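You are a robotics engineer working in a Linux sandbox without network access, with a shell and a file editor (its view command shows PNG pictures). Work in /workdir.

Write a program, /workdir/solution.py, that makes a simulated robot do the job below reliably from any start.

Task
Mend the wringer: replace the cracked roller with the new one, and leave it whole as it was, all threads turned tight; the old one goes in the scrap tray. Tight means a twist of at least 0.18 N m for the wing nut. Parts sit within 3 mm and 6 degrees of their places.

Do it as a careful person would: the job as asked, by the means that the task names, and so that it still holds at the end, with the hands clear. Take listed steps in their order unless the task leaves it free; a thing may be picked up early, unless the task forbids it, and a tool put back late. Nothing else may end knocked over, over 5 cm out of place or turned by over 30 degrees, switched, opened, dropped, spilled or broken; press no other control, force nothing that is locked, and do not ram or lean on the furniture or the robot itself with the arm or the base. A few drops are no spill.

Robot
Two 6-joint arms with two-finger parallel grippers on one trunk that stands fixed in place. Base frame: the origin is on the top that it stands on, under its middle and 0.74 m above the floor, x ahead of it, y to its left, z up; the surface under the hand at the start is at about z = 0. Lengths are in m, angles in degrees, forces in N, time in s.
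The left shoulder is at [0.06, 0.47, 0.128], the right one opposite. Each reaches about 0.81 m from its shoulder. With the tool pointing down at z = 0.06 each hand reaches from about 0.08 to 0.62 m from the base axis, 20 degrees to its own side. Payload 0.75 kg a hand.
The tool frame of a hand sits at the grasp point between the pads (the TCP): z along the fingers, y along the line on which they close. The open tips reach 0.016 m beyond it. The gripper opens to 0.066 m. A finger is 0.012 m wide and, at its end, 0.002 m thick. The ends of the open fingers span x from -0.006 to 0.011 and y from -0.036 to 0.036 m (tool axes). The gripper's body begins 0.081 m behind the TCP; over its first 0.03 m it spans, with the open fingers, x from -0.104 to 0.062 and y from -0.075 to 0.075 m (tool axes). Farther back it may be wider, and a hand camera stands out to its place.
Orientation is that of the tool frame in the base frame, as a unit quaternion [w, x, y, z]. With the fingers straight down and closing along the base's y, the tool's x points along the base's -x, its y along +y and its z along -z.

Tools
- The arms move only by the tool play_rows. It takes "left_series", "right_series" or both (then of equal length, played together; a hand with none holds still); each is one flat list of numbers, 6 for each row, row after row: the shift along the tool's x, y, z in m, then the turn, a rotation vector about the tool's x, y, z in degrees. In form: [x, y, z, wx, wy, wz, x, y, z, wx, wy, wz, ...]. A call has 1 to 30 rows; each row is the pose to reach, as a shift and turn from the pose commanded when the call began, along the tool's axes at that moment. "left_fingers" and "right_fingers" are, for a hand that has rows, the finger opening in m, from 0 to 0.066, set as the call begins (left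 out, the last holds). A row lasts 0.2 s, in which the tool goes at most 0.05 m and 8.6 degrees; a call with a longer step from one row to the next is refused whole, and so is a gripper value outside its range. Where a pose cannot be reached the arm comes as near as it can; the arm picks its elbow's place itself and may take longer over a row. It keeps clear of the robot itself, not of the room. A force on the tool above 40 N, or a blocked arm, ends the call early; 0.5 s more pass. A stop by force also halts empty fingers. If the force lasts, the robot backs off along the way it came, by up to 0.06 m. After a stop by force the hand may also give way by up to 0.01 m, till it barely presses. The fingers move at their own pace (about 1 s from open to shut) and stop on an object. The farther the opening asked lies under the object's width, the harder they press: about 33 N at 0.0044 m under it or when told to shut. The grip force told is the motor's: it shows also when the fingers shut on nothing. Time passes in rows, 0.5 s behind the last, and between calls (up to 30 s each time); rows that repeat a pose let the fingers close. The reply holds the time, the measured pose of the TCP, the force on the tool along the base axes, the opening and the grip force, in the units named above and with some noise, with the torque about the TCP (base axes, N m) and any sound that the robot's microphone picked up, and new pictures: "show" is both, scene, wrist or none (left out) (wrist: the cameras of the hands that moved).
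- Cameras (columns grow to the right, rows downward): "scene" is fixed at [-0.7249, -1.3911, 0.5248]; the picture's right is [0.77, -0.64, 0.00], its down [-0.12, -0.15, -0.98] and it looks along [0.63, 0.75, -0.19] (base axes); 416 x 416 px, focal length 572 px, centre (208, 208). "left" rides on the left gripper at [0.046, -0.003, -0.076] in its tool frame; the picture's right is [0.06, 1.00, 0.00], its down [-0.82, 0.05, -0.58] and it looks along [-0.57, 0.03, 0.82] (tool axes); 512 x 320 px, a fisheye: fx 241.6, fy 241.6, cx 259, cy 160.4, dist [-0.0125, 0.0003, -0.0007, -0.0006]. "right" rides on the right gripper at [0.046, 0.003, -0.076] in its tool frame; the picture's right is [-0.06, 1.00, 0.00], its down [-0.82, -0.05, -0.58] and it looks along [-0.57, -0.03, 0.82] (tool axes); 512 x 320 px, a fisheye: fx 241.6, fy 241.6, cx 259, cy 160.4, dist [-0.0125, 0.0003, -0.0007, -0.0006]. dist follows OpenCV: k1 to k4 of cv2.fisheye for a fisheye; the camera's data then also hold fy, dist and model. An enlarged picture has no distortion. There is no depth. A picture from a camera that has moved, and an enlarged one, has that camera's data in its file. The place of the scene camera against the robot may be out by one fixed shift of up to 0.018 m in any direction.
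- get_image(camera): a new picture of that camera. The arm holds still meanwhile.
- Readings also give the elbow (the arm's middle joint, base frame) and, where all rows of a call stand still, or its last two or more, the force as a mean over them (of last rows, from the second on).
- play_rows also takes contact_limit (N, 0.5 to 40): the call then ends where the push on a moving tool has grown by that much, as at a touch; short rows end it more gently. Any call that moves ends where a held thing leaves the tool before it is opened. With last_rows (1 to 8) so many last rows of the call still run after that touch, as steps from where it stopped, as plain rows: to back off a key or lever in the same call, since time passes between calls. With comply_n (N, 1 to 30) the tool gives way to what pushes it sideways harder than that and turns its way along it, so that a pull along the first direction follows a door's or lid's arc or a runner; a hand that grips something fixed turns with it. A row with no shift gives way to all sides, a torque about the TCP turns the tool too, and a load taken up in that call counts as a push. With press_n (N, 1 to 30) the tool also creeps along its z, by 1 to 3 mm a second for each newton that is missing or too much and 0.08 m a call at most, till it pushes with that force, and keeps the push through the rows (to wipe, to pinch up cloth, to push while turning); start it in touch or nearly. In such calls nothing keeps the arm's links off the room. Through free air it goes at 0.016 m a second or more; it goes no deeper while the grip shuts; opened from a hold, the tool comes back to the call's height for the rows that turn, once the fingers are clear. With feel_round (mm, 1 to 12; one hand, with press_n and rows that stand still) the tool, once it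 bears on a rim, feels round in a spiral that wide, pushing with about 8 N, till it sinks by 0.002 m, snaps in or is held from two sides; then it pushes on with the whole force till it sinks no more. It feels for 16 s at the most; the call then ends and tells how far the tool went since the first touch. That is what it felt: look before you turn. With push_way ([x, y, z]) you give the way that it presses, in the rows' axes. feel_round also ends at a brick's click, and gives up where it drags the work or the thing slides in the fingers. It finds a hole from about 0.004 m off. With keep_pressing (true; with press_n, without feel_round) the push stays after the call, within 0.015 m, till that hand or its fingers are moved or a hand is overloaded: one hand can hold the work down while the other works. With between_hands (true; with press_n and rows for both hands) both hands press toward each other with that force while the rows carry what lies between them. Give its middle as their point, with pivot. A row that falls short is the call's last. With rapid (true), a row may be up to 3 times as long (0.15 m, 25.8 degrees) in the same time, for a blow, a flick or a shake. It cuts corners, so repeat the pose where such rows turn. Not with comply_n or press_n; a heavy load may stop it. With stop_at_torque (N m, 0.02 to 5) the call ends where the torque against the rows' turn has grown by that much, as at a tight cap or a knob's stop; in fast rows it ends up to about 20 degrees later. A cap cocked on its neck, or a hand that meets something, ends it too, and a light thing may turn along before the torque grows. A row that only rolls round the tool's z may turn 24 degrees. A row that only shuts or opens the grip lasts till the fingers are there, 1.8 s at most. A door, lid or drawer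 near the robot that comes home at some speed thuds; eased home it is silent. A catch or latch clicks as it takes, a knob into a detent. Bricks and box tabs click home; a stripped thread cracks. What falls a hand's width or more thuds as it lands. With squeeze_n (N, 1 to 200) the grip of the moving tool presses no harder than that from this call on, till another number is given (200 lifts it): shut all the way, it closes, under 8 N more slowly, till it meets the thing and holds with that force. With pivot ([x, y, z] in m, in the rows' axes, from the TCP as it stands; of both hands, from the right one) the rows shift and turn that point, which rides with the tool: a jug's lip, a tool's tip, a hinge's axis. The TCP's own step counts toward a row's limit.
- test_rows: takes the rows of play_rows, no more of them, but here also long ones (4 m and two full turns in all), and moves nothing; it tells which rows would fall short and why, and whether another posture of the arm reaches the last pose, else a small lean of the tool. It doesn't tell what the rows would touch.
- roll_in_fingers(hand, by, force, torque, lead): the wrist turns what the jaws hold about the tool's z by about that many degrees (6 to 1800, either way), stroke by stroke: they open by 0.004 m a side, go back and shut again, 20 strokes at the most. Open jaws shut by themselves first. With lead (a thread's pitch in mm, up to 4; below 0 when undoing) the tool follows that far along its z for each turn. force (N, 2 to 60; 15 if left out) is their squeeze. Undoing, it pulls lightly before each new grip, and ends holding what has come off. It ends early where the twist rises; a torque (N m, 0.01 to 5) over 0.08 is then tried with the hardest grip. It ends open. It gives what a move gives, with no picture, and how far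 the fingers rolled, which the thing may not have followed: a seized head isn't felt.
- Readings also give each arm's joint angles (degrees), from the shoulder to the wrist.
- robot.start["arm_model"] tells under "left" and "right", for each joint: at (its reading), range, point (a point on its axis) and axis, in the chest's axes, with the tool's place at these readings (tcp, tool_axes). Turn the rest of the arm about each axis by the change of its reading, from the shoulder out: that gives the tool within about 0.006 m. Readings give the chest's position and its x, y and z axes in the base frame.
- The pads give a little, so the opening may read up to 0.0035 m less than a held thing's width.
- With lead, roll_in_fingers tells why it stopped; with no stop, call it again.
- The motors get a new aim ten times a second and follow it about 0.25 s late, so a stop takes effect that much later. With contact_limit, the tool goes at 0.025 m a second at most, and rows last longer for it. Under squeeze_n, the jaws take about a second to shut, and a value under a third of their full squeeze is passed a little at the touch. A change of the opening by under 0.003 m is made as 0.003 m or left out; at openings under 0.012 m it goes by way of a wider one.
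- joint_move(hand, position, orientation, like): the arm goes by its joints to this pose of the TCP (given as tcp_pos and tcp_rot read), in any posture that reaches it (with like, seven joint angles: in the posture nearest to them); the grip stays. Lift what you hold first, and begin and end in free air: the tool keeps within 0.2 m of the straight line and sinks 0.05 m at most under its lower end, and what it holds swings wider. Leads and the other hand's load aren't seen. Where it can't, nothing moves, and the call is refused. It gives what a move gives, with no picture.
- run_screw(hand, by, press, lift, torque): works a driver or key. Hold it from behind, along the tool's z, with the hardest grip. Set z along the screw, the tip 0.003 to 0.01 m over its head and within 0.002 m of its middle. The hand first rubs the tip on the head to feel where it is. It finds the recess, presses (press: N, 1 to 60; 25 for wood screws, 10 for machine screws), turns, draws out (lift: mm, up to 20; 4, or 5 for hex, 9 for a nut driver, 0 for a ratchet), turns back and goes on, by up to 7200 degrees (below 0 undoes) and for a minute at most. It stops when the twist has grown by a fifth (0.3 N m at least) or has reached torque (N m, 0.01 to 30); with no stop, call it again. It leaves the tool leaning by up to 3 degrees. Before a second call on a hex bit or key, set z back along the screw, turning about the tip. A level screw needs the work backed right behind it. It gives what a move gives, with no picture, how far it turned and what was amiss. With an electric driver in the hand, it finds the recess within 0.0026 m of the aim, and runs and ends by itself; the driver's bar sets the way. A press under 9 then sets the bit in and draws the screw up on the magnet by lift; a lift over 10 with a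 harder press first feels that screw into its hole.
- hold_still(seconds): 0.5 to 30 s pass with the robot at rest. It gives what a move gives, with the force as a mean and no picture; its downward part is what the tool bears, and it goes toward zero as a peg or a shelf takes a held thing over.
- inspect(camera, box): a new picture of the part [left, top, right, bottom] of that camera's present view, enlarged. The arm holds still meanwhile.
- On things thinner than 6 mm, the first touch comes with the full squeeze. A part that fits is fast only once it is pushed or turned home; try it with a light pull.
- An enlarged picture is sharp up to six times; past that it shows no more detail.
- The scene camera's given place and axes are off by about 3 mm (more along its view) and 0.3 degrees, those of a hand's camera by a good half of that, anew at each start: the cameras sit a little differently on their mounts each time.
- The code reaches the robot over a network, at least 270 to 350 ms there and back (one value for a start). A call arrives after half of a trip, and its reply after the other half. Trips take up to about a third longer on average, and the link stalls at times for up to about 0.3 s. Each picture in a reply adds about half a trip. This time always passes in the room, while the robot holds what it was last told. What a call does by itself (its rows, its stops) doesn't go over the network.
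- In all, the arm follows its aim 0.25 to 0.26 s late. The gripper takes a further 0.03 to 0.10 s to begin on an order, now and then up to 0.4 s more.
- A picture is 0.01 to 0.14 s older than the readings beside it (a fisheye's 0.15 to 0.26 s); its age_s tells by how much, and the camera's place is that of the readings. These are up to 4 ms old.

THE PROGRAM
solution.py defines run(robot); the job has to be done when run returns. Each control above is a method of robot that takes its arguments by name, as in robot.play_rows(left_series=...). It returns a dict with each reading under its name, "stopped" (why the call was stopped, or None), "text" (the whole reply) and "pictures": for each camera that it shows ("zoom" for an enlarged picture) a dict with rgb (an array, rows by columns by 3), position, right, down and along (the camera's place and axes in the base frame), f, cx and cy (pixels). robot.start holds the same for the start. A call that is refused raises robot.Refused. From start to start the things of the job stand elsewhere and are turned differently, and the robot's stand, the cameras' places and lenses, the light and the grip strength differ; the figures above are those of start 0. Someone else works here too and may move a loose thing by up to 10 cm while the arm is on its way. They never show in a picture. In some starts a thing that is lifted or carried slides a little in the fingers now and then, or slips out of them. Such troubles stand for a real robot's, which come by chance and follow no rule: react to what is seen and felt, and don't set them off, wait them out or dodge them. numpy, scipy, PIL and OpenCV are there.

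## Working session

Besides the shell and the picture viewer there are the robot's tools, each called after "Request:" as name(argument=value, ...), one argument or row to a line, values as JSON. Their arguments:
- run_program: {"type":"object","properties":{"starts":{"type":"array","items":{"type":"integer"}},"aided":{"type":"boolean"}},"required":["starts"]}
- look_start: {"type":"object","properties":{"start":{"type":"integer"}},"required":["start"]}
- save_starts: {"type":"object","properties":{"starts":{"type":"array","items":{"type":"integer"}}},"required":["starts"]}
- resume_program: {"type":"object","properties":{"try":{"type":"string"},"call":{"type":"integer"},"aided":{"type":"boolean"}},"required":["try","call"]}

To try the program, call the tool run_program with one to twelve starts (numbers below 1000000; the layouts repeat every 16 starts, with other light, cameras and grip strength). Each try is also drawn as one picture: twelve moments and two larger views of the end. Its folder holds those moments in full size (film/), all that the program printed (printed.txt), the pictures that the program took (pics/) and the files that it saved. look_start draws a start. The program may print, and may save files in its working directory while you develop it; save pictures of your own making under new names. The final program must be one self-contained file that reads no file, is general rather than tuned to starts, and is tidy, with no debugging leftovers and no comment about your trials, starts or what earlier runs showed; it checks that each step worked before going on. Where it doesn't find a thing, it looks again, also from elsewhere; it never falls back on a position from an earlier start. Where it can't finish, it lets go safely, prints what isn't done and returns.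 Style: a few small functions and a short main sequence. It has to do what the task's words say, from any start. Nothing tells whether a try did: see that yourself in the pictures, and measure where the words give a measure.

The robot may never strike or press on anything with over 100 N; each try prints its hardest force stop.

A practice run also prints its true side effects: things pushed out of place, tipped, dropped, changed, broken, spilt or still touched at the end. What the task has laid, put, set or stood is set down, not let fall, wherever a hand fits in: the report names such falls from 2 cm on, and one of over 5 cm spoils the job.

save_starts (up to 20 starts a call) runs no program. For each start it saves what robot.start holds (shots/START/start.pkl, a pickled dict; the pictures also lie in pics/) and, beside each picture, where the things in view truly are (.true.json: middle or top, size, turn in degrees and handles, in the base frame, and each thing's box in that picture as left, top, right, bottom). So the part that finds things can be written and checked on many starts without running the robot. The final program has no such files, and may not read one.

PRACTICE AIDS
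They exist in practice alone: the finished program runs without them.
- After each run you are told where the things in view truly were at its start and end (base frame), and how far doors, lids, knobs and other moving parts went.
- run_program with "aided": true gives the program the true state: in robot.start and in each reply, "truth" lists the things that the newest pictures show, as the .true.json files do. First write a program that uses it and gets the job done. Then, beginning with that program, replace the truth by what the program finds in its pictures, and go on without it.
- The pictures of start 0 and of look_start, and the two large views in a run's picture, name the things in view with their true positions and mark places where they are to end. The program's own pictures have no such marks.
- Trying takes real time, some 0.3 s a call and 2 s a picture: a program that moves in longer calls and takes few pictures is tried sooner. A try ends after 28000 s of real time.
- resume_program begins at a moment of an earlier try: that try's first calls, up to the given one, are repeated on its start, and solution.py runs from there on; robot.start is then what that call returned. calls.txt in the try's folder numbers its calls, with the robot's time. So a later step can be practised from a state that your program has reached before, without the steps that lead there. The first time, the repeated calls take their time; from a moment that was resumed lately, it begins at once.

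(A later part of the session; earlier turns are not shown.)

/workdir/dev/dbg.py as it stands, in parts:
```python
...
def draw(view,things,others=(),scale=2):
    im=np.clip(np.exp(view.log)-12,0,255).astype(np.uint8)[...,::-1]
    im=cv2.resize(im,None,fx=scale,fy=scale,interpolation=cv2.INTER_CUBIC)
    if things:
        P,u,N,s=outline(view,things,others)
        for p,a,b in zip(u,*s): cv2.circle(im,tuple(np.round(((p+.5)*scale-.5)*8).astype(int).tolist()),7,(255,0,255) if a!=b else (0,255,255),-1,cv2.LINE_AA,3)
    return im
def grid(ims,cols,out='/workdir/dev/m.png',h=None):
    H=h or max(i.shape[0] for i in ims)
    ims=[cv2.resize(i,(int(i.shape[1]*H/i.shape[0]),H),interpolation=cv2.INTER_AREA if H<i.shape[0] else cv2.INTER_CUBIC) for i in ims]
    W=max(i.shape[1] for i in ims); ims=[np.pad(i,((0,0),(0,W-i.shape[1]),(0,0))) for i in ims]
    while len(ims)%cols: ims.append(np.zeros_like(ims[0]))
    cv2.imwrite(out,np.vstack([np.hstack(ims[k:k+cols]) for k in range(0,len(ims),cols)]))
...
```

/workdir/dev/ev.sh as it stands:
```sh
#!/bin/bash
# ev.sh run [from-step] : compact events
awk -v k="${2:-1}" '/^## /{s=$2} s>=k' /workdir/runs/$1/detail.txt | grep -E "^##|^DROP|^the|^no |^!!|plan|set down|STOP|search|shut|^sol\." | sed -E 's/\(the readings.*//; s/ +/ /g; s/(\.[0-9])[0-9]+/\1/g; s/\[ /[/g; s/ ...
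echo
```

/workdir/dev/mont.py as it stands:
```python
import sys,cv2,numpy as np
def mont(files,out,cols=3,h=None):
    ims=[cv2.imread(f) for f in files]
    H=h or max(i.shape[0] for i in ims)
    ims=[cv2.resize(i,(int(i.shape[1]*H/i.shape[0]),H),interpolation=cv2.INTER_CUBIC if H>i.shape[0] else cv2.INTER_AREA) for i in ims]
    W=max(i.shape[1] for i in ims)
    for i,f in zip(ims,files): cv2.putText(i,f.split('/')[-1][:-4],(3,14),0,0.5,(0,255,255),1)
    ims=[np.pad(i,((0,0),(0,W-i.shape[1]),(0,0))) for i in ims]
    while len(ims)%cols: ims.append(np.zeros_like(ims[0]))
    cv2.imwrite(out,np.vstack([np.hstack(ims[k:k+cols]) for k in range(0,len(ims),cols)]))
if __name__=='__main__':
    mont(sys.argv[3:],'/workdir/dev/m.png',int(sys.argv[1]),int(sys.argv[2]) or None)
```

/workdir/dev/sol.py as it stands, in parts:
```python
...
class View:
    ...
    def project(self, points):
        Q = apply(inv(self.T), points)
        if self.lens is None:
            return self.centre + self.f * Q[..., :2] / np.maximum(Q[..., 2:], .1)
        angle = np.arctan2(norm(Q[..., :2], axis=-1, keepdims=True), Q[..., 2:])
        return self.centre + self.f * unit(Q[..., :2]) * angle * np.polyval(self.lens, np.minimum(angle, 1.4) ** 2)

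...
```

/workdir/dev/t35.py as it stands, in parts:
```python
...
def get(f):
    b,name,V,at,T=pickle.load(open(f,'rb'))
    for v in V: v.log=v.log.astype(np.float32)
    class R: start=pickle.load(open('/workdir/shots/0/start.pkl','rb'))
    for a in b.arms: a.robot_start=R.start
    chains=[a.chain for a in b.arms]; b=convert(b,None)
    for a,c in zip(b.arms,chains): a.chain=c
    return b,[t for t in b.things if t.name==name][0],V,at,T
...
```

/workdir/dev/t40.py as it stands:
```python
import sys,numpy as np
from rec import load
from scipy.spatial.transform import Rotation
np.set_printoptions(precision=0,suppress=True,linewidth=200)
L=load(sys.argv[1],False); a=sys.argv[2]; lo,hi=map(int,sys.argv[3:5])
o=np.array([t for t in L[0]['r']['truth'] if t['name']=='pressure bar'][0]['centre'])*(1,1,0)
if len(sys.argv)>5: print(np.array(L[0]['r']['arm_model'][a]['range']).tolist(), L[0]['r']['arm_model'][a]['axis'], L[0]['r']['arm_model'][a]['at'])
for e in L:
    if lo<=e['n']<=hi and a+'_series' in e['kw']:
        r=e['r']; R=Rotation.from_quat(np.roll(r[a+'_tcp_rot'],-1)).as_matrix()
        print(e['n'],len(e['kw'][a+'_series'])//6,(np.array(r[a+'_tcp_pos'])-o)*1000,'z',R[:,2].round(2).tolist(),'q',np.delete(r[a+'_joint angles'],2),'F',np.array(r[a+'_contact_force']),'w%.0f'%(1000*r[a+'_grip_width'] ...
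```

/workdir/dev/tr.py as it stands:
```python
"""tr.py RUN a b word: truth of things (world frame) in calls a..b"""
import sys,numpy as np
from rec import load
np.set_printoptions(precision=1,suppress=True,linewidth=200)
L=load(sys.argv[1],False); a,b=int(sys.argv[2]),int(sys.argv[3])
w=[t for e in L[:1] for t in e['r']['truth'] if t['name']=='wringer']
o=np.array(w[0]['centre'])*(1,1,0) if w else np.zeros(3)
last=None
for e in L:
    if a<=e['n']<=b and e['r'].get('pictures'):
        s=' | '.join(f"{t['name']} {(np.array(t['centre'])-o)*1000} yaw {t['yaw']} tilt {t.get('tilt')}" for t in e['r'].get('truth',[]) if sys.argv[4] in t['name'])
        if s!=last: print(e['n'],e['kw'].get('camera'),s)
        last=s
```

```bash
cd /workdir/runs; for s in 17 20 16; do echo "=========== $s"; ../dev/ev.sh 025_start$s | cut -c1-125 | awk 'NR<75'; done
```

```text
=========== 17

## 1 taking off the nut
DROP nut at [-62. 220. 174.] call 139
the nut has slipped out of the fingers @142
 search nut 2 [-82.4 239.1 0. ] [0. 0. 1.] 88.6
 search nut 7.3 [-150.1 379.3 8.9] [-1. 0.0 0.0] -1.0
 search nut 38.4 [-150.7 380.6 8.9] [-1. -0.0 0.0] 2.8
no hand can move the nut @155
 plan nut left True 10 26 tilt 0 [6. -5. 5.] [-8. 5.]
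 shut nut [0.1 -0.7 1.0 -0.2 -0. -0.0] 11.7 [-1.1 0.6 2.5]
 set down nut [-0.0 0.6 -7.4 0.2 -0.0 0.1] stretch 248 tilt 1
 search nut 36.8 [-169.1 324.1 1.8] [-1. -0.0 0.0] 3.8
no hand can move the nut @184 @184 @184 @184 @184 @184 @184 @184 @184 @184 @184 @184 @184 @184 @184 @184 @184 @184 @184 @184 
## 2 taking off the nut
DROP nut at [-16. -165. 200.] call 280
the nut has slipped out of the fingers @283
 search nut 3.0 [-195.9 12.1 8.9] [-0.8 0.5 -0. ] -31.7
 search nut 27.6 [-200.3 8.8 8.9] [-0.6 0.7 0.0] -48.2
no hand can move the nut @292
 plan nut right True 10 26 tilt 15 [7. -2. 0.] [-23. 23.]
 shut nut [0.0 -0.4 1.2 -0.1 -0.0 0.0] 32.5 [0.5 0.6 0. ]
 STOP stopped in row 4 (hand): the held thing left the tool; the commanded pose is now the measured one
the nut has slipped out of the fingers @310
 search nut 35.2 [-227.9 -181.3 12.5] [-0.7 -0.4 -0.4] 30.8
no hand can move the nut @314
 plan nut right True 10 26 tilt 0 [8. -3. 8.] [-2. 15.]
 STOP stopped in row 1 (hand): the force on the tool passed its limit at 40 N 
 shut nut [0.1 0.8 1.7 0.3 -0.0 -0.2] 12.9 [1.1 0. 0.9]
 set down nut [0.5 -0.3 -1.7 0.1 -0.1 0.1] stretch 249 tilt 2
the nut did not stay where it was put @337
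 search nut 29.1 [-251.1 -196.1 12.5] [-0.7 -0.4 -0.4] 30.6
no hand can move the nut @341
 plan nut right True 10 26 tilt 0 [8. -3. 8.] [-2. 15.]
 shut nut [-0.1 1.2 1.3 0.3 0.0 -0. ] 12.3 [1.1 -0.6 6.3]
 set down nut [-0.2 1.9 -5.8 0.5 0. 0.1] stretch 253 tilt 1
the nut did not stay where it was put @366
 search nut 26.9 [-190.2 -175.9 12.3] [0.8 -0.1 -0.4] -8.7
no hand can move the nut @370
 plan nut right True 10 26 tilt 0 [-9. 3. 7.] [-2. 15.]
 shut nut [0.1 -0.4 1.7 0.2 -0.1 0.2] 13.2 [0.6 -1.8 4.6]
 set down nut [0.1 1.2 -1.2 0.4 -0.0 0.2] stretch 250 tilt 0
the nut did not stay where it was put @394
 search nut 34.1 [-222.9 -168.9 8.9] [-0.4 0.8 0.0] -61.4
no hand can move the nut @398
 plan nut right True 10 26 tilt 0 [8. 1. 5.] [-5. 8.]
 shut nut [0.5 0.5 0.6 -0.0 -0.2 -0.1] 10.9 [-0.3 2.1 1.1]
 set down nut [0.8 2.7 -1.4 0.8 -0.2 -0.1] stretch 256 tilt 0
 search nut 33.5 [-210.1 -179.0 8.9] [-0.9 0.2 -0.0] -15.2
 plan nut right True 10 26 tilt 45 [5. -1. 20.] [-23. 23.]
 shut nut [-0.2 1.2 2.0 0.1 -0.2 0.8] 44.2 [-4.7 -3.5 10.6]
 STOP stopped in row 4 (hand): the held thing left the tool; the commanded pose is now the measured one
the hand was stopped on its way @445
 set down nut [0.1 1.2 -2.5 0.4 -0.2 0.0] stretch 287 tilt 47
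the nut did not stay where it was put @457
 search nut 37.7 [-221.3 -172.8 -0.0] [-0. -0. 1.] 75.0
## 3 taking out the pressure bar
 plan pressure bar False 10 26 tilt 0 [0. -2. 12.] [-17. 17.]
 shut pressure bar [-0. -0.4 -0.1 -0.2 0.0 -0.3] 33.3 [-3.5 -5.3 1. ]
 set down pressure bar [0.6 1.3 -1.3 0.5 -0.4 0.1] stretch 404 tilt 1
## 4 taking out the bearing
 plan bearing left False 6 26 tilt 0 [0. -2. 47.] [-9. 9.]
 shut bearing [-0.3 0.1 0.0 0.2 -0.0 0.1] 16.8 [-2.2 3. 0.4]
DROP bearing at [-81. 380. 14.] call 496
the hand was stopped on its way @498
 set down bearing [1.8 -0.6 -0.5 -0.3 -0.4 0.0] stretch 273 tilt 2
## 5 taking out the bearing
 plan bearing right False 6 26 tilt 0 [0. 2. 47.] [-9. 9.]
 shut bearing [-0.7 -0.2 0.0 0.0 0.1 -0.1] 16.5 [0.6 0.2 0.2]
DROP bearing at [-0. -132. 136.] call 519
the bearing has slipped out of the fingers @522
 search bearing 15.4 [0.2 -131.5 104.0] [-0. 0. 1.] 0.1
 plan bearing right False 6 26 tilt 0 [0. 2. 47.] [-9. 9.]
 shut bearing [-0. -0.4 0.4 -0.0 -0.1 0.1] 16.5 [0.1 0.7 -0.7]
 set down bearing [-0.3 2.7 -0.1 0.6 0.0 0.0] stretch 343 tilt 1
=========== 20

## 1 taking off the nut
DROP nut at [-1. 161. 190.] call 141
the nut has slipped out of the fingers @144
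 search nut 20.0 [-9.5 184.1 8.9] [-0.9 0.4 0. ] -23.9
no hand can move the nut @149 @149 @149 @149 @149 @149 @149 @149 @149 @149 @149 @149 @149 @149 @149 @149 @149 @149 @149 @149 
## 2 taking off the nut
DROP nut at [-158. -222. 64.] call 245
the nut has slipped out of the fingers @248
 search nut 17.9 [-127.5 -217.5 12.4] [0.7 0.4 -0.4] 32.7
no hand can move the nut @253
 plan nut right True 10 26 tilt 0 [-6. -3. 2.] [-9. 9.]
 shut nut [0.5 1.8 1.8 0.3 -0.1 -0.2] 10.2 [-2.6 -4. 14.4]
 set down nut [0.3 1.1 -3.8 0.2 0. -0.1] stretch 268 tilt 0
 search nut 31.8 [-134.8 -226.2 12.5] [-0.5 0.6 -0.4] -49.2
 plan nut right True 10 26 tilt 45 [8. -0. 4.] [-23. 23.]
 shut nut [0.6 -0.2 2.1 -0.4 -0.1 0.4 ] 35.2 [-3.6 -5.8 18.5]
 STOP stopped in row 4 (hand): the held thing left the tool; the commanded pose is now the measured one
the hand was stopped on its way @291
 set down nut [1.3 -1.4 -0.2 -0.3 -0.7 -0.1] stretch 351 tilt 46
the nut did not stay where it was put @302
 search nut 31.4 [-118.1 -218.2 12.5] [-0.6 0.6 -0.4] -42.8
 plan nut right True 10 26 tilt 45 [8. -0. 4.] [-23. 23.]
 shut nut [0.0 1.3 2.5 0.3 -0.2 0.2] 0.0 [-3.3 -2.3 8. ]
the fingers did not get the nut @316
 search nut 22.8 [-135.2 -194.6 12.5] [-0.8 -0.1 -0.4] 9.3
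 plan nut right True 10 26 tilt 45 [6. -0. 10.] [-23. 23.]
 shut nut [1.2 -1.7 1.6 0.0 -0.5 -0.1] 42.9 [-2.3 -3.6 7.2]
the hand has nowhere to put the right wing nut @331
 set down nut [0.6 -0.2 -1.8 -0.2 -0.0 0.0] stretch 390 tilt 45
 search nut 24.4 [-117.6 -227.3 12.5] [0.0 0.8 -0.4] -92.2
 plan nut left True 3 26 tilt 45 [12. -0. 13.] [-23. 23.]
 shut nut [0.3 -1.0 1.4 -0.2 -0.1 -0.0] 44.5 [0.5 2.1 1.6]
 set down nut [0.4 -1.8 -1.5 -0.7 -0.1 0.1] stretch 555 tilt 44
 search nut 38.3 [-139.5 -216.2 -0.0] [-0. -0. 1.] 88.2
## 3 taking out the pressure bar
 plan pressure bar False 10 26 tilt 10 [0. 2. 12.] [-17. 17.]
 shut pressure bar [0.4 0.7 -0.2 -0.0 -0.1 -0.0] 33.3 [-0.4 0.2 0.4]
 set down pressure bar [2.9 -0.3 -1.4 -0.0 -0.7 -0.1] stretch 324 tilt 11
## 4 taking out the bearing
 plan bearing left False 6 26 tilt 0 [0. -2. 47.] [-9. 9.]
 shut bearing [0.1 0.1 0.6 -0.0 -0.1 -0.1] 16.6 [-1. 1.6 1. ]
DROP bearing at [3. 378. 53.] call 410
the bearing has slipped out of the fingers @413
 search bearing 36.2 [-25.4 377.4 12.0] [-0.9 -0.1 0.0] 5.5
no hand can move the bearing @417
 plan bearing left True 10 26 tilt 0 [6. 0. 37.] [-8. 8.]
 shut bearing [0.4 -0.7 -0.4 -0.1 0.0 -0.1] 15.4 [-0.9 -0.8 1.6]
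 set down bearing [0.7 0.0 -2.5 -0.0 -0.2 -0.0] stretch 256 tilt 0
 search bearing 36.5 [-16.9 363.1 9.9] [0.6 0.7 0.0] -131.2
 plan bearing left True 10 26 tilt 30 [5. 0. 46.] [-8. 9.]
 shut bearing [-0.1 0.2 0.1 -0.0 0.1 0.0] 0.0 [0. 0. -0.3]
the fingers did not get the bearing @452
 search bearing 5.3 [28.2 449.1 10.3] [0.6 0.6 0.5 ] 44.8
 plan bearing left True 10 26 tilt 0 [-4. -0. 46.] [-9. 8.]
 shut bearing [0.8 0.4 -1.0 0.1 -0.0 0.4] 0.0 [-1. 0.9 2.5]
the fingers did not get the bearing @465
 search bearing 32.7 [27.7 451.0 11.8] [0.7 0.7 0.0] 44.5
 plan bearing left True 10 26 tilt 30 [-5. 0. 46.] [-9. 9.]
 shut bearing [0.2 -0.5 2.0 -0.1 0. 0.0] 16.6 [-2.9 2.2 7.3]
 set down bearing [2.2 -0.3 -1. 0.5 -1.1 -0.2] stretch 237 tilt 58
 search bearing 38.9 [2.4 377.9 -0.0] [-0. 0. 1.] 47.0
## 5 taking out the bearing
 plan bearing right False 6 26 tilt 0 [0. 2. 47.] [-9. 9.]
 shut bearing [0.7 -0.6 0.5 0.0 -0.2 0.0] 16.6 [-1.1 -0.4 1. ]
DROP bearing at [-16. -129. 170.] call 507
the bearing has slipped out of the fingers @510
 search bearing 2 [-69.0 -135.6 0. ] [0. -0. 1.] -0.3
 search bearing 2.0 [-0.1 -134.6 127.4] [0. -0. 1.] -0.4
 search bearing 3.6 [14.5 -244.6 10.3] [0.0 0.8 0.4] 88.5
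no hand can move the bearing @538
 plan bearing right True 10 26 tilt 30 [-7. -0. 37.] [-8. 8.]
 STOP stopped in row 5 (hand): the force on the tool passed its limit at 44 N 
the hand was stopped on its way @540
=========== 16

## 1 taking off the nut
DROP nut at [-140. 280. 52.] call 147
the hand was stopped on its way @150
 set down nut [-0.3 -0.2 0.0 -0.1 -0.1 0. ] stretch 292 tilt 0
## 2 taking off the nut
DROP nut at [-18. -371. 92.] call 264
the nut has slipped out of the fingers @267
 search nut 3.8 [-45.4 -289.9 10.4] [-0.5 -0.8 -0.0] 58.8
 search nut 25.0 [-44.7 -290.5 10.8] [-0.5 -0.8 -0.0] 58.6
no hand can move the nut @276
 plan nut right True -2 8 tilt 0 [8. 1. 11.] [-13. 1.]
 shut nut [-0.5 0.9 2.1 0.3 -0.0 0.3] 11.9 [-3.9 -3. 20.2]
 set down nut [0.6 1.0 -1.6 0.1 -0.3 0.4] stretch 251 tilt 1
 STOP stopped in row 1 (hand): the force on the tool passed its limit at 50 N 
 search nut 30.9 [-23.7 -441.1 8.8] [0.1 -0.9 -0.0] -79.2
 plan nut right True 10 26 tilt 45 [-4. -1. 21.] [-23. 23.]
 shut nut [0.7 -0.0 0.7 0.2 -0.1 -0.1] 11.9 [-0.3 -0.3 1.4]
 set down nut [-0.6 -0.2 -2.2 0.3 -0.1 0.1] stretch 302 tilt 45
the nut did not stay where it was put @328
 search nut 37.5 [-17.1 -448.7 -0.0] [-0. 0. 1.] -18.1
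## 3 taking out the pressure bar
 plan pressure bar False 10 26 tilt 0 [0. 2. 12.] [-17. 17.]
 shut pressure bar [-0.4 -1.3 0.4 -0.0 0.1 -0.2] 33.2 [1.6 1.5 0.3]
 set down pressure bar [0.8 2.2 -1.5 0.7 -0.1 -0.4] stretch 356 tilt 6
## 4 taking out the bearing
 plan bearing left False 6 26 tilt 0 [0. -2. 47.] [-9. 9.]
 shut bearing [-0.3 -0.2 -0.9 0.0 -0.0 0.2] 16.5 [-0.8 1.6 0.2]
DROP bearing at [-1. 132. 120.] call 363
the bearing has slipped out of the fingers @366
 search bearing 19.1 [0.0 131.4 104.2] [0. -0. 1.] -1.2
 plan bearing left False 6 26 tilt 0 [0. -2. 47.] [-9. 9.]
 shut bearing [0.5 1.0 0.4 -0.2 0.2 -0.1] 16.5 [-1.8 1.5 0.1]
 set down bearing [-0.2 -2.4 -0.1 -0.4 0.0 -0.1] stretch 361 tilt 0
## 5 taking out the bearing
 plan bearing right False 6 26 tilt 0 [0. 2. 47.] [-9. 9.]
 shut bearing [-0.0 -0.1 0.5 0.1 0.0 -0.0] 16.5 [1.7 0.4 0.1]
DROP bearing at [61. -416. 36.] call 405
the bearing has slipped out of the fingers @408
 search bearing 34.8 [66.2 -428.4 -0.0] [-0. 0. 1.] 27.9
```

```bash
cd /workdir/runs; for s in 31 25; do echo "=========== $s"; ../dev/ev.sh 025_start$s 2 | cut -c1-125 | awk '!/no clear way/ || n++<1' | head -48; done; grep "travel right" 025_start31/detail.txt | tail -2;  python3 ../dev/t40.py 025_start31 right 286 293 | cut -c1-150; ls 025_start20/*.jpg | awk -F_ '$3+0>430 && $3+0<470' | xargs -n1 basename | xargs
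```

```text
=========== 31

## 2 taking off the nut
DROP nut at [-18. -173. 197.] call 247
the nut has slipped out of the fingers @250
 search nut 2.4 [-118.1 80.1 -0.0] [-0. 0. 1.] -2.4
 search nut 9.0 [-117.7 84.9 -0.0] [-0. 0. 1.] -0.1
no hand can move the nut @260
 plan nut left False -2 8 tilt 0 [0. 1. 17.] [-9. 9.]
the nut is not where it was @262
 search nut 20.2 [-118.0 84.8 -0.1] [-0. 0. 1.] -179.2
no hand can move the nut @266
 plan nut left False 0 12 tilt 0 [0. 1. 17.] [-9. 9.]
the nut is not where it was @268
 search nut 2 [-118.0 84.8 -0.1] [-0. 0. 1.] -179.2
 search nut 9.3 [-207.3 -118.5 -0.0] [-0. -0. 1.] -50.4
 search nut 23.7 [-207.1 -119.3 -0.1 ] [0. -0. 1.] -50.2
no hand can move the nut @281 @281 @281
 plan nut right True 0 12 tilt 45 [12. 0. 13.] [-23. 23.]
 shut nut [-0.2 0.1 1.2 0.0 -0.1 0.3] 44.4 [-0.3 -1.6 2.2]
the hand has no clear way @293 @293 @293 @293 @293 @293 @293 @293 @293 @293 @293 @293 @293 @293 @293 @293
sol.Trouble: the nut could not be moved
=========== 25

## 2 taking off the nut
DROP nut at [-10. -302. 138.] call 244
the nut has slipped out of the fingers @247
 search nut 19.7 [-10.7 -302.7 1.9] [-0. -0. 1.] -6.0
no hand can move the nut @252
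 plan nut right False 0 12 tilt 0 [0. 1. 17.] [-9. 9.]
 shut nut [-0.6 0.7 0.7 0.2 0.1 0.1] 17.1 [0.6 -0.4 0.8]
 set down nut [0.0 1.0 1.5 0.2 0.0 -0.0] stretch 260 tilt 0
## 3 taking out the pressure bar
 plan pressure bar False 10 26 tilt 0 [0. -2. 12.] [-17. 17.]
 shut pressure bar [-0.7 -1.2 1.1 -0.1 0.3 -0.2 ] 33.6 [-2. -3.2 -0.2]
 set down pressure bar [1.2 0.9 -0.7 0.5 -0.2 -0.2] stretch 337 tilt 0
## 4 taking out the bearing
 plan bearing left False 6 26 tilt 0 [0. -2. 47.] [-9. 9.]
 shut bearing [0.1 0.6 -0.3 0.2 -0.0 -0.0] 16.8 [-3. 4.3 0.6]
DROP bearing at [-159. 201. 33.] call 304
the bearing has slipped out of the fingers @307
 search bearing 19.0 [-149.3 218.9 9.8] [0.5 0.8 0.0] 88.6
no hand can move the bearing @311
 plan bearing left True 10 26 tilt 15 [-0. 6. 8.] [-12. 12.]
 shut bearing [0.5 0.3 1.3 -0.0 -0.1 0.1] 23.0 [-0.6 -0.5 3.7]
 set down bearing [-0. -0.6 0.0 -0.3 -0.1 -0.0] stretch 354 tilt 16
 search bearing 23.6 [-157.6 205.4 10.0] [-0.9 -0.2 0.0] -102.0
 plan bearing left True 10 26 tilt 30 [-0. 5. 46.] [-8. 8.]
 shut bearing [0.2 -0.6 1.5 -0.1 -0.1 0.1] 16.8 [-0.7 1.9 3. ]
 set down bearing [1.6 -0.4 -0.3 0.1 -0.7 -0.2] stretch 383 tilt 60
 search bearing 27.1 [-160.4 198.2 -0.0] [0. 0. 1.] 100.3
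## 5 taking out the bearing
 plan bearing right False 6 26 tilt 0 [0. 2. 47.] [-9. 9.]
 shut bearing [-0.6 -1.0 -0.2 0.0 0.1 -0.0] 16.8 [-0.9 -1.3 -0.5]
DROP bearing at [37. -438. 50.] call 380
the bearing has slipped out of the fingers @383
 search bearing 3.3 [8.1 -406.0 12.0] [-0.9 0.2 0.0] -15.8
no hand can move the bearing @387
 plan bearing right True 0 12 tilt 15 [6. -5. 13.] [-39. 13.]
 shut bearing [0.2 0.1 0.0 -0.3 -0.0 0. ] 53.6 [-1.3 -0.1 1.2]
 STOP stopped in row 6 (hand): the held thing left the tool; the commanded pose is now the measured one
the bearing has slipped out of the fingers @397
 search bearing 9.5 [5.5 -408.2 0.0] [-0. -0. 1.] -61.3
 plan bearing right False 6 26 tilt 0 [0. -2. 47.] [-9. 9.]
the bearing is not where it was @403
 search bearing 32.5 [20.1 -400.1 9.9] [-0.9 -0.4 -0. ] -127.8
no hand can move the bearing @407
 plan bearing right True 10 26 tilt 15 [-5. -6. 40.] [-12. 40.]
 shut bearing [-0.0 0.0 0.3 -0. -0.0 -0.2] 19.2 [-0.6 1.1 -0.1]
 set down bearing [1.8 0.1 0.8 -0.1 -0.5 0.0] stretch 349 tilt 15
the bearing did not stay where it was put @427
   travel right 14 [[-103.0, -179.0, 199.0], [-81.0, -191.0, 250.0]]
   travel right 14 [[-81.0, -189.0, 251.0], [-179.0, -153.0, 165.0]]
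286 5 [-204. -131.    6.] z [-0.43, 0.52, -0.73] q [ 76.  19. 124.  78.  34.  57.] F [-0. -4.  3.] w59  []
287 7 [-208. -131.    5.] z [-0.44, 0.52, -0.73] q [ 76.  19. 124.  77.  34.  57.] F [-1. -0.  1.] w58  []
288 7 [-208. -131.    5.] z [-0.44, 0.51, -0.74] q [ 76.  19. 124.  77.  34.  58.] F [-1. -4.  2.] w59  []
289 1 [-207. -129.    6.] z [-0.44, 0.52, -0.74] q [ 76.  19. 124.  77.  34.  58.] F [-0. -2.  2.] w44  []
290 7 [-201. -137.   13.] z [-0.44, 0.52, -0.74] q [ 75.  17. 125.  75.  35.  59.] F [ 0.  2. -1.] w44  []
291 7 [-194. -145.   24.] z [-0.43, 0.52, -0.74] q [ 73.  15. 126.  72.  36.  61.] F [ 2.  0. -1.] w44  []
fit_0431.jpg fit_0440.jpg fit_0444.jpg fit_0446.jpg fit_0456.jpg fit_0458.jpg fit_0469.jpg
```

```bash
cd /workdir/dev; rm -f m.png; python3 mont.py 3 320 ../runs/025_start20/fit_04{40,44,46,56,58,69}.jpg; awk '/search left bearing 36.5/ && n++==1,/did not get/' ../runs/025_start20/detail.txt | head -20 | cut -c1-150; python3 t40.py 025_start20 left 440 453 | cut -c1-130; python3 tr.py 025_start20 440 458 bearing | cut -c1-170 | head
```

```text
441 11 [-18. 366. 197.] z [-0.03, 0.0, -1.0] q [ 32. -26. 121.   1.  86. -49.] F [ 0. -1. -0.] w66  []
443 15 [-18. 362. 199.] z [-0.03, 0.0, -1.0] q [ 32. -26. 121.   1.  86.  41.] F [-2.  1. -2.] w66  []
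445 10 [ 27. 410.  56.] z [-0.36, -0.4, -0.85] q [ -2.   3. 129.  24.  73.  30.] F [-0.  0. -0.] w43  []
447 7 [ 19. 396.  24.] z [-0.34, -0.4, -0.85] q [  1.   6. 133.  26.  65.  29.] F [ 1.  0. -0.] w43  []
448 5 [ 13. 395.  19.] z [-0.35, -0.4, -0.85] q [  1.   6. 134.  27.  64.  28.] F [-2.  0.  0.] w43  []
449 7 [ 14. 396.  19.] z [-0.35, -0.4, -0.85] q [  1.   6. 134.  27.  64.  28.] F [-3.  1.  1.] w43  []
450 1 [ 14. 396.  19.] z [-0.35, -0.4, -0.85] q [  1.   6. 134.  27.  64.  28.] F [ 0.  0. -0.] w0  []
451 1 [ 14. 396.  19.] z [-0.35, -0.4, -0.85] q [  1.   6. 134.  27.  64.  28.] F [-0. -0. -0.] w44  []
452 8 [ 28. 413.  56.] z [-0.35, -0.4, -0.85] q [ -2.   3. 129.  24.  73.  30.] F [ 4.  1. -2.] w44  []
453 21 [-17. 369. 199.] z [-0.01, 0.0, -1.0] q [ 31. -27. 121.   0.  86. -48.] F [ 1. -0. -1.] w66  []
440 left sprung bearing [259. 372.  12.] yaw 140.0 tilt 90
442 left sprung bearing [259. 372.  12.] yaw 140.0 tilt 90 | sprung bearing [ 260. -142.  130.] yaw -90.0 tilt 0
444 left sprung bearing [259. 372.  12.] yaw 140.0 tilt 90
446 left sprung bearing [308. 460.  12.] yaw 141.0 tilt 90
454 left sprung bearing [308. 460.  12.] yaw 141.0 tilt 90 | sprung bearing [ 260. -142.  130.] yaw -90.0 tilt 0
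456 left sprung bearing [308. 460.  12.] yaw 141.0 tilt 90
```

View /workdir/dev/m.png

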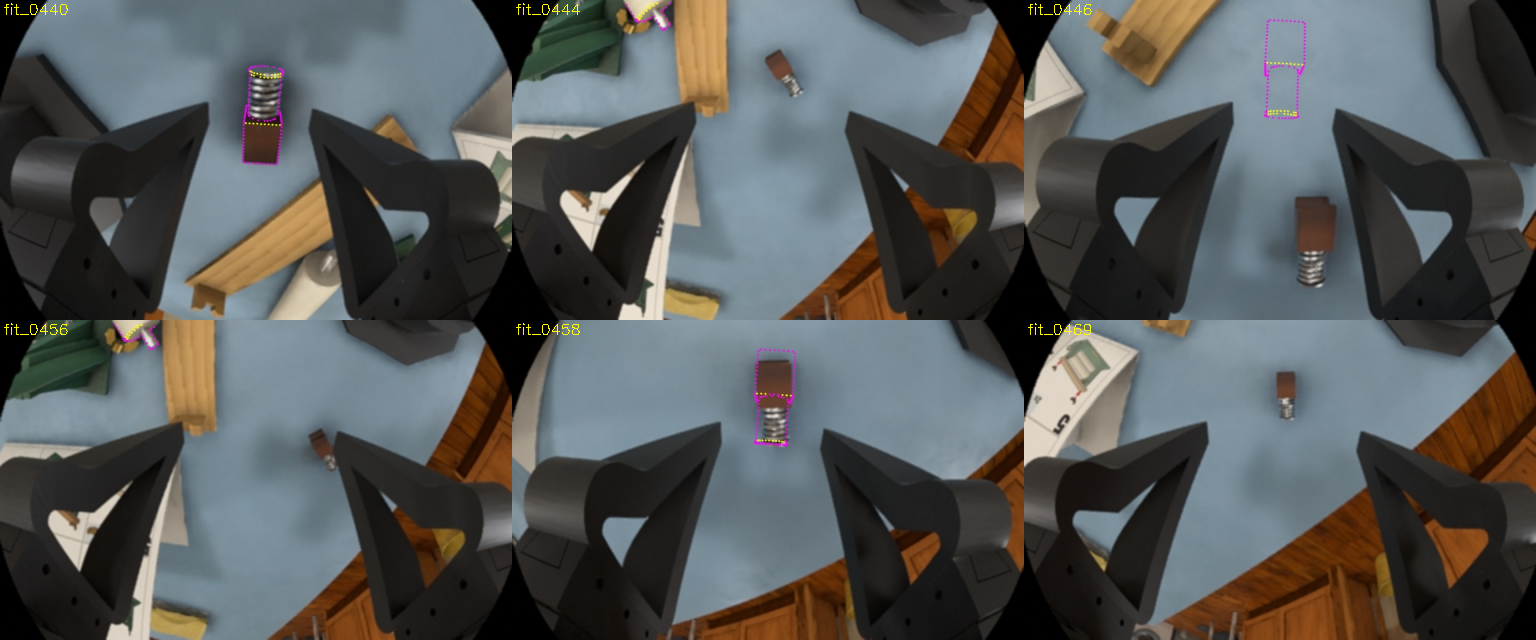

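```bash
cd /workdir/dev; sed -i 's/^if __name__.*/if __name__=="__main__":/' t35.py; python3 t35.py '025*' >/dev/null; cat > t41.py <<'E'
from t35 import *
ims=[]
for f in sorted(glob.glob('cases/025*')):
    b,p,V,at,T=get(f)
    if T is None or T[0][2]<90 or abs(T[0][2]-130)<1.5: continue
    print(f[6:-4],p.name,T[0].round(),T[1:],'at',at.round())
    for v in V:
        u=(v.project(T[0])*4).astype(int); im=np.pad(draw(v,[],[],4),((400,400),(400,400),(0,0))); im=im[u[1]+270:u[1]+530,u[0]+270:u[0]+530].copy(); cv2.putText(im,f[15:-4],(3,12),0,.4,(0,255,255)); ims.append(im)
grid(ims,6,h=240)
E
rm -f m.png; python3 t41.py; for s in 22 24; do ../dev/ev.sh 025_start$s 5 | head -14; done
```

```text
025_start19_297 left bearing [  1. 138. 145.] (-92.0, 20) at [  2. 127. 190.]
025_start20_510 right bearing [   8. -129.  137.] (-90.0, 53) at [ -70. -138.  189.]
025_start20_553 right bearing [   8. -129.  137.] (-90.0, 53) at [  -9. -230.   50.]
025_start21_450 right bearing [   0. -137.  145.] (-92.0, 23) at [   0. -129.  188.]
025_start22_373 right bearing [  13. -125.  136.] (-147.0, 83) at [  -0. -132.  241.]
025_start24_324 right bearing [   4. -134.  140.] (-151.0, 49) at [   1. -131.  238.]

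## 5 taking out the bearing
 plan bearing right False 6 26 tilt 0 [0. 2. 47.] [-9. 9.]
 shut bearing [-1.0 -0.7 -3.3 -0.4 0.3 0.2] 16.6 [0.2 0.7 0.4]
DROP bearing at [-1. -132. 158.] call 370
the bearing has slipped out of the fingers @373
 search bearing 2.1 [13.7 -251.7 10.3] [-0.0 0.8 0.5] -90.0
 search bearing 2 [13.7 -251.7 10.3] [-0.0 0.8 0.5] -90.0
 search bearing 2.0 [-0.7 -132.7 127.5] [0. -0. 1.] -3.1
 search bearing 3.8 [13.5 -250.6 10.3] [0.0 0.8 0.5 ] 88.3
no hand can move the bearing @393
 plan bearing right True 10 26 tilt 15 [-8. -0. 12.] [-10. 10.]
 shut bearing [0.2 0.0 0.4 0.1 0. 0.0] 0.0 [0.7 1.3 -0.2]
the fingers did not get the bearing @402

## 5 taking out the bearing
 plan bearing right False 6 26 tilt 0 [0. 2. 47.] [-9. 9.]
 shut bearing [-0.6 -0.3 -0.4 -0.1 0.0 0.0] 16.5 [-0.7 -1.2 0.8]
DROP bearing at [-1. -131. 176.] call 321
the bearing has slipped out of the fingers @324
 search bearing 2.8 [14.4 -249.7 10.3] [-0. 0.8 0.5 ] -90.2
 search bearing 2 [14.4 -249.7 10.3] [-0. 0.8 0.5 ] -90.2
```

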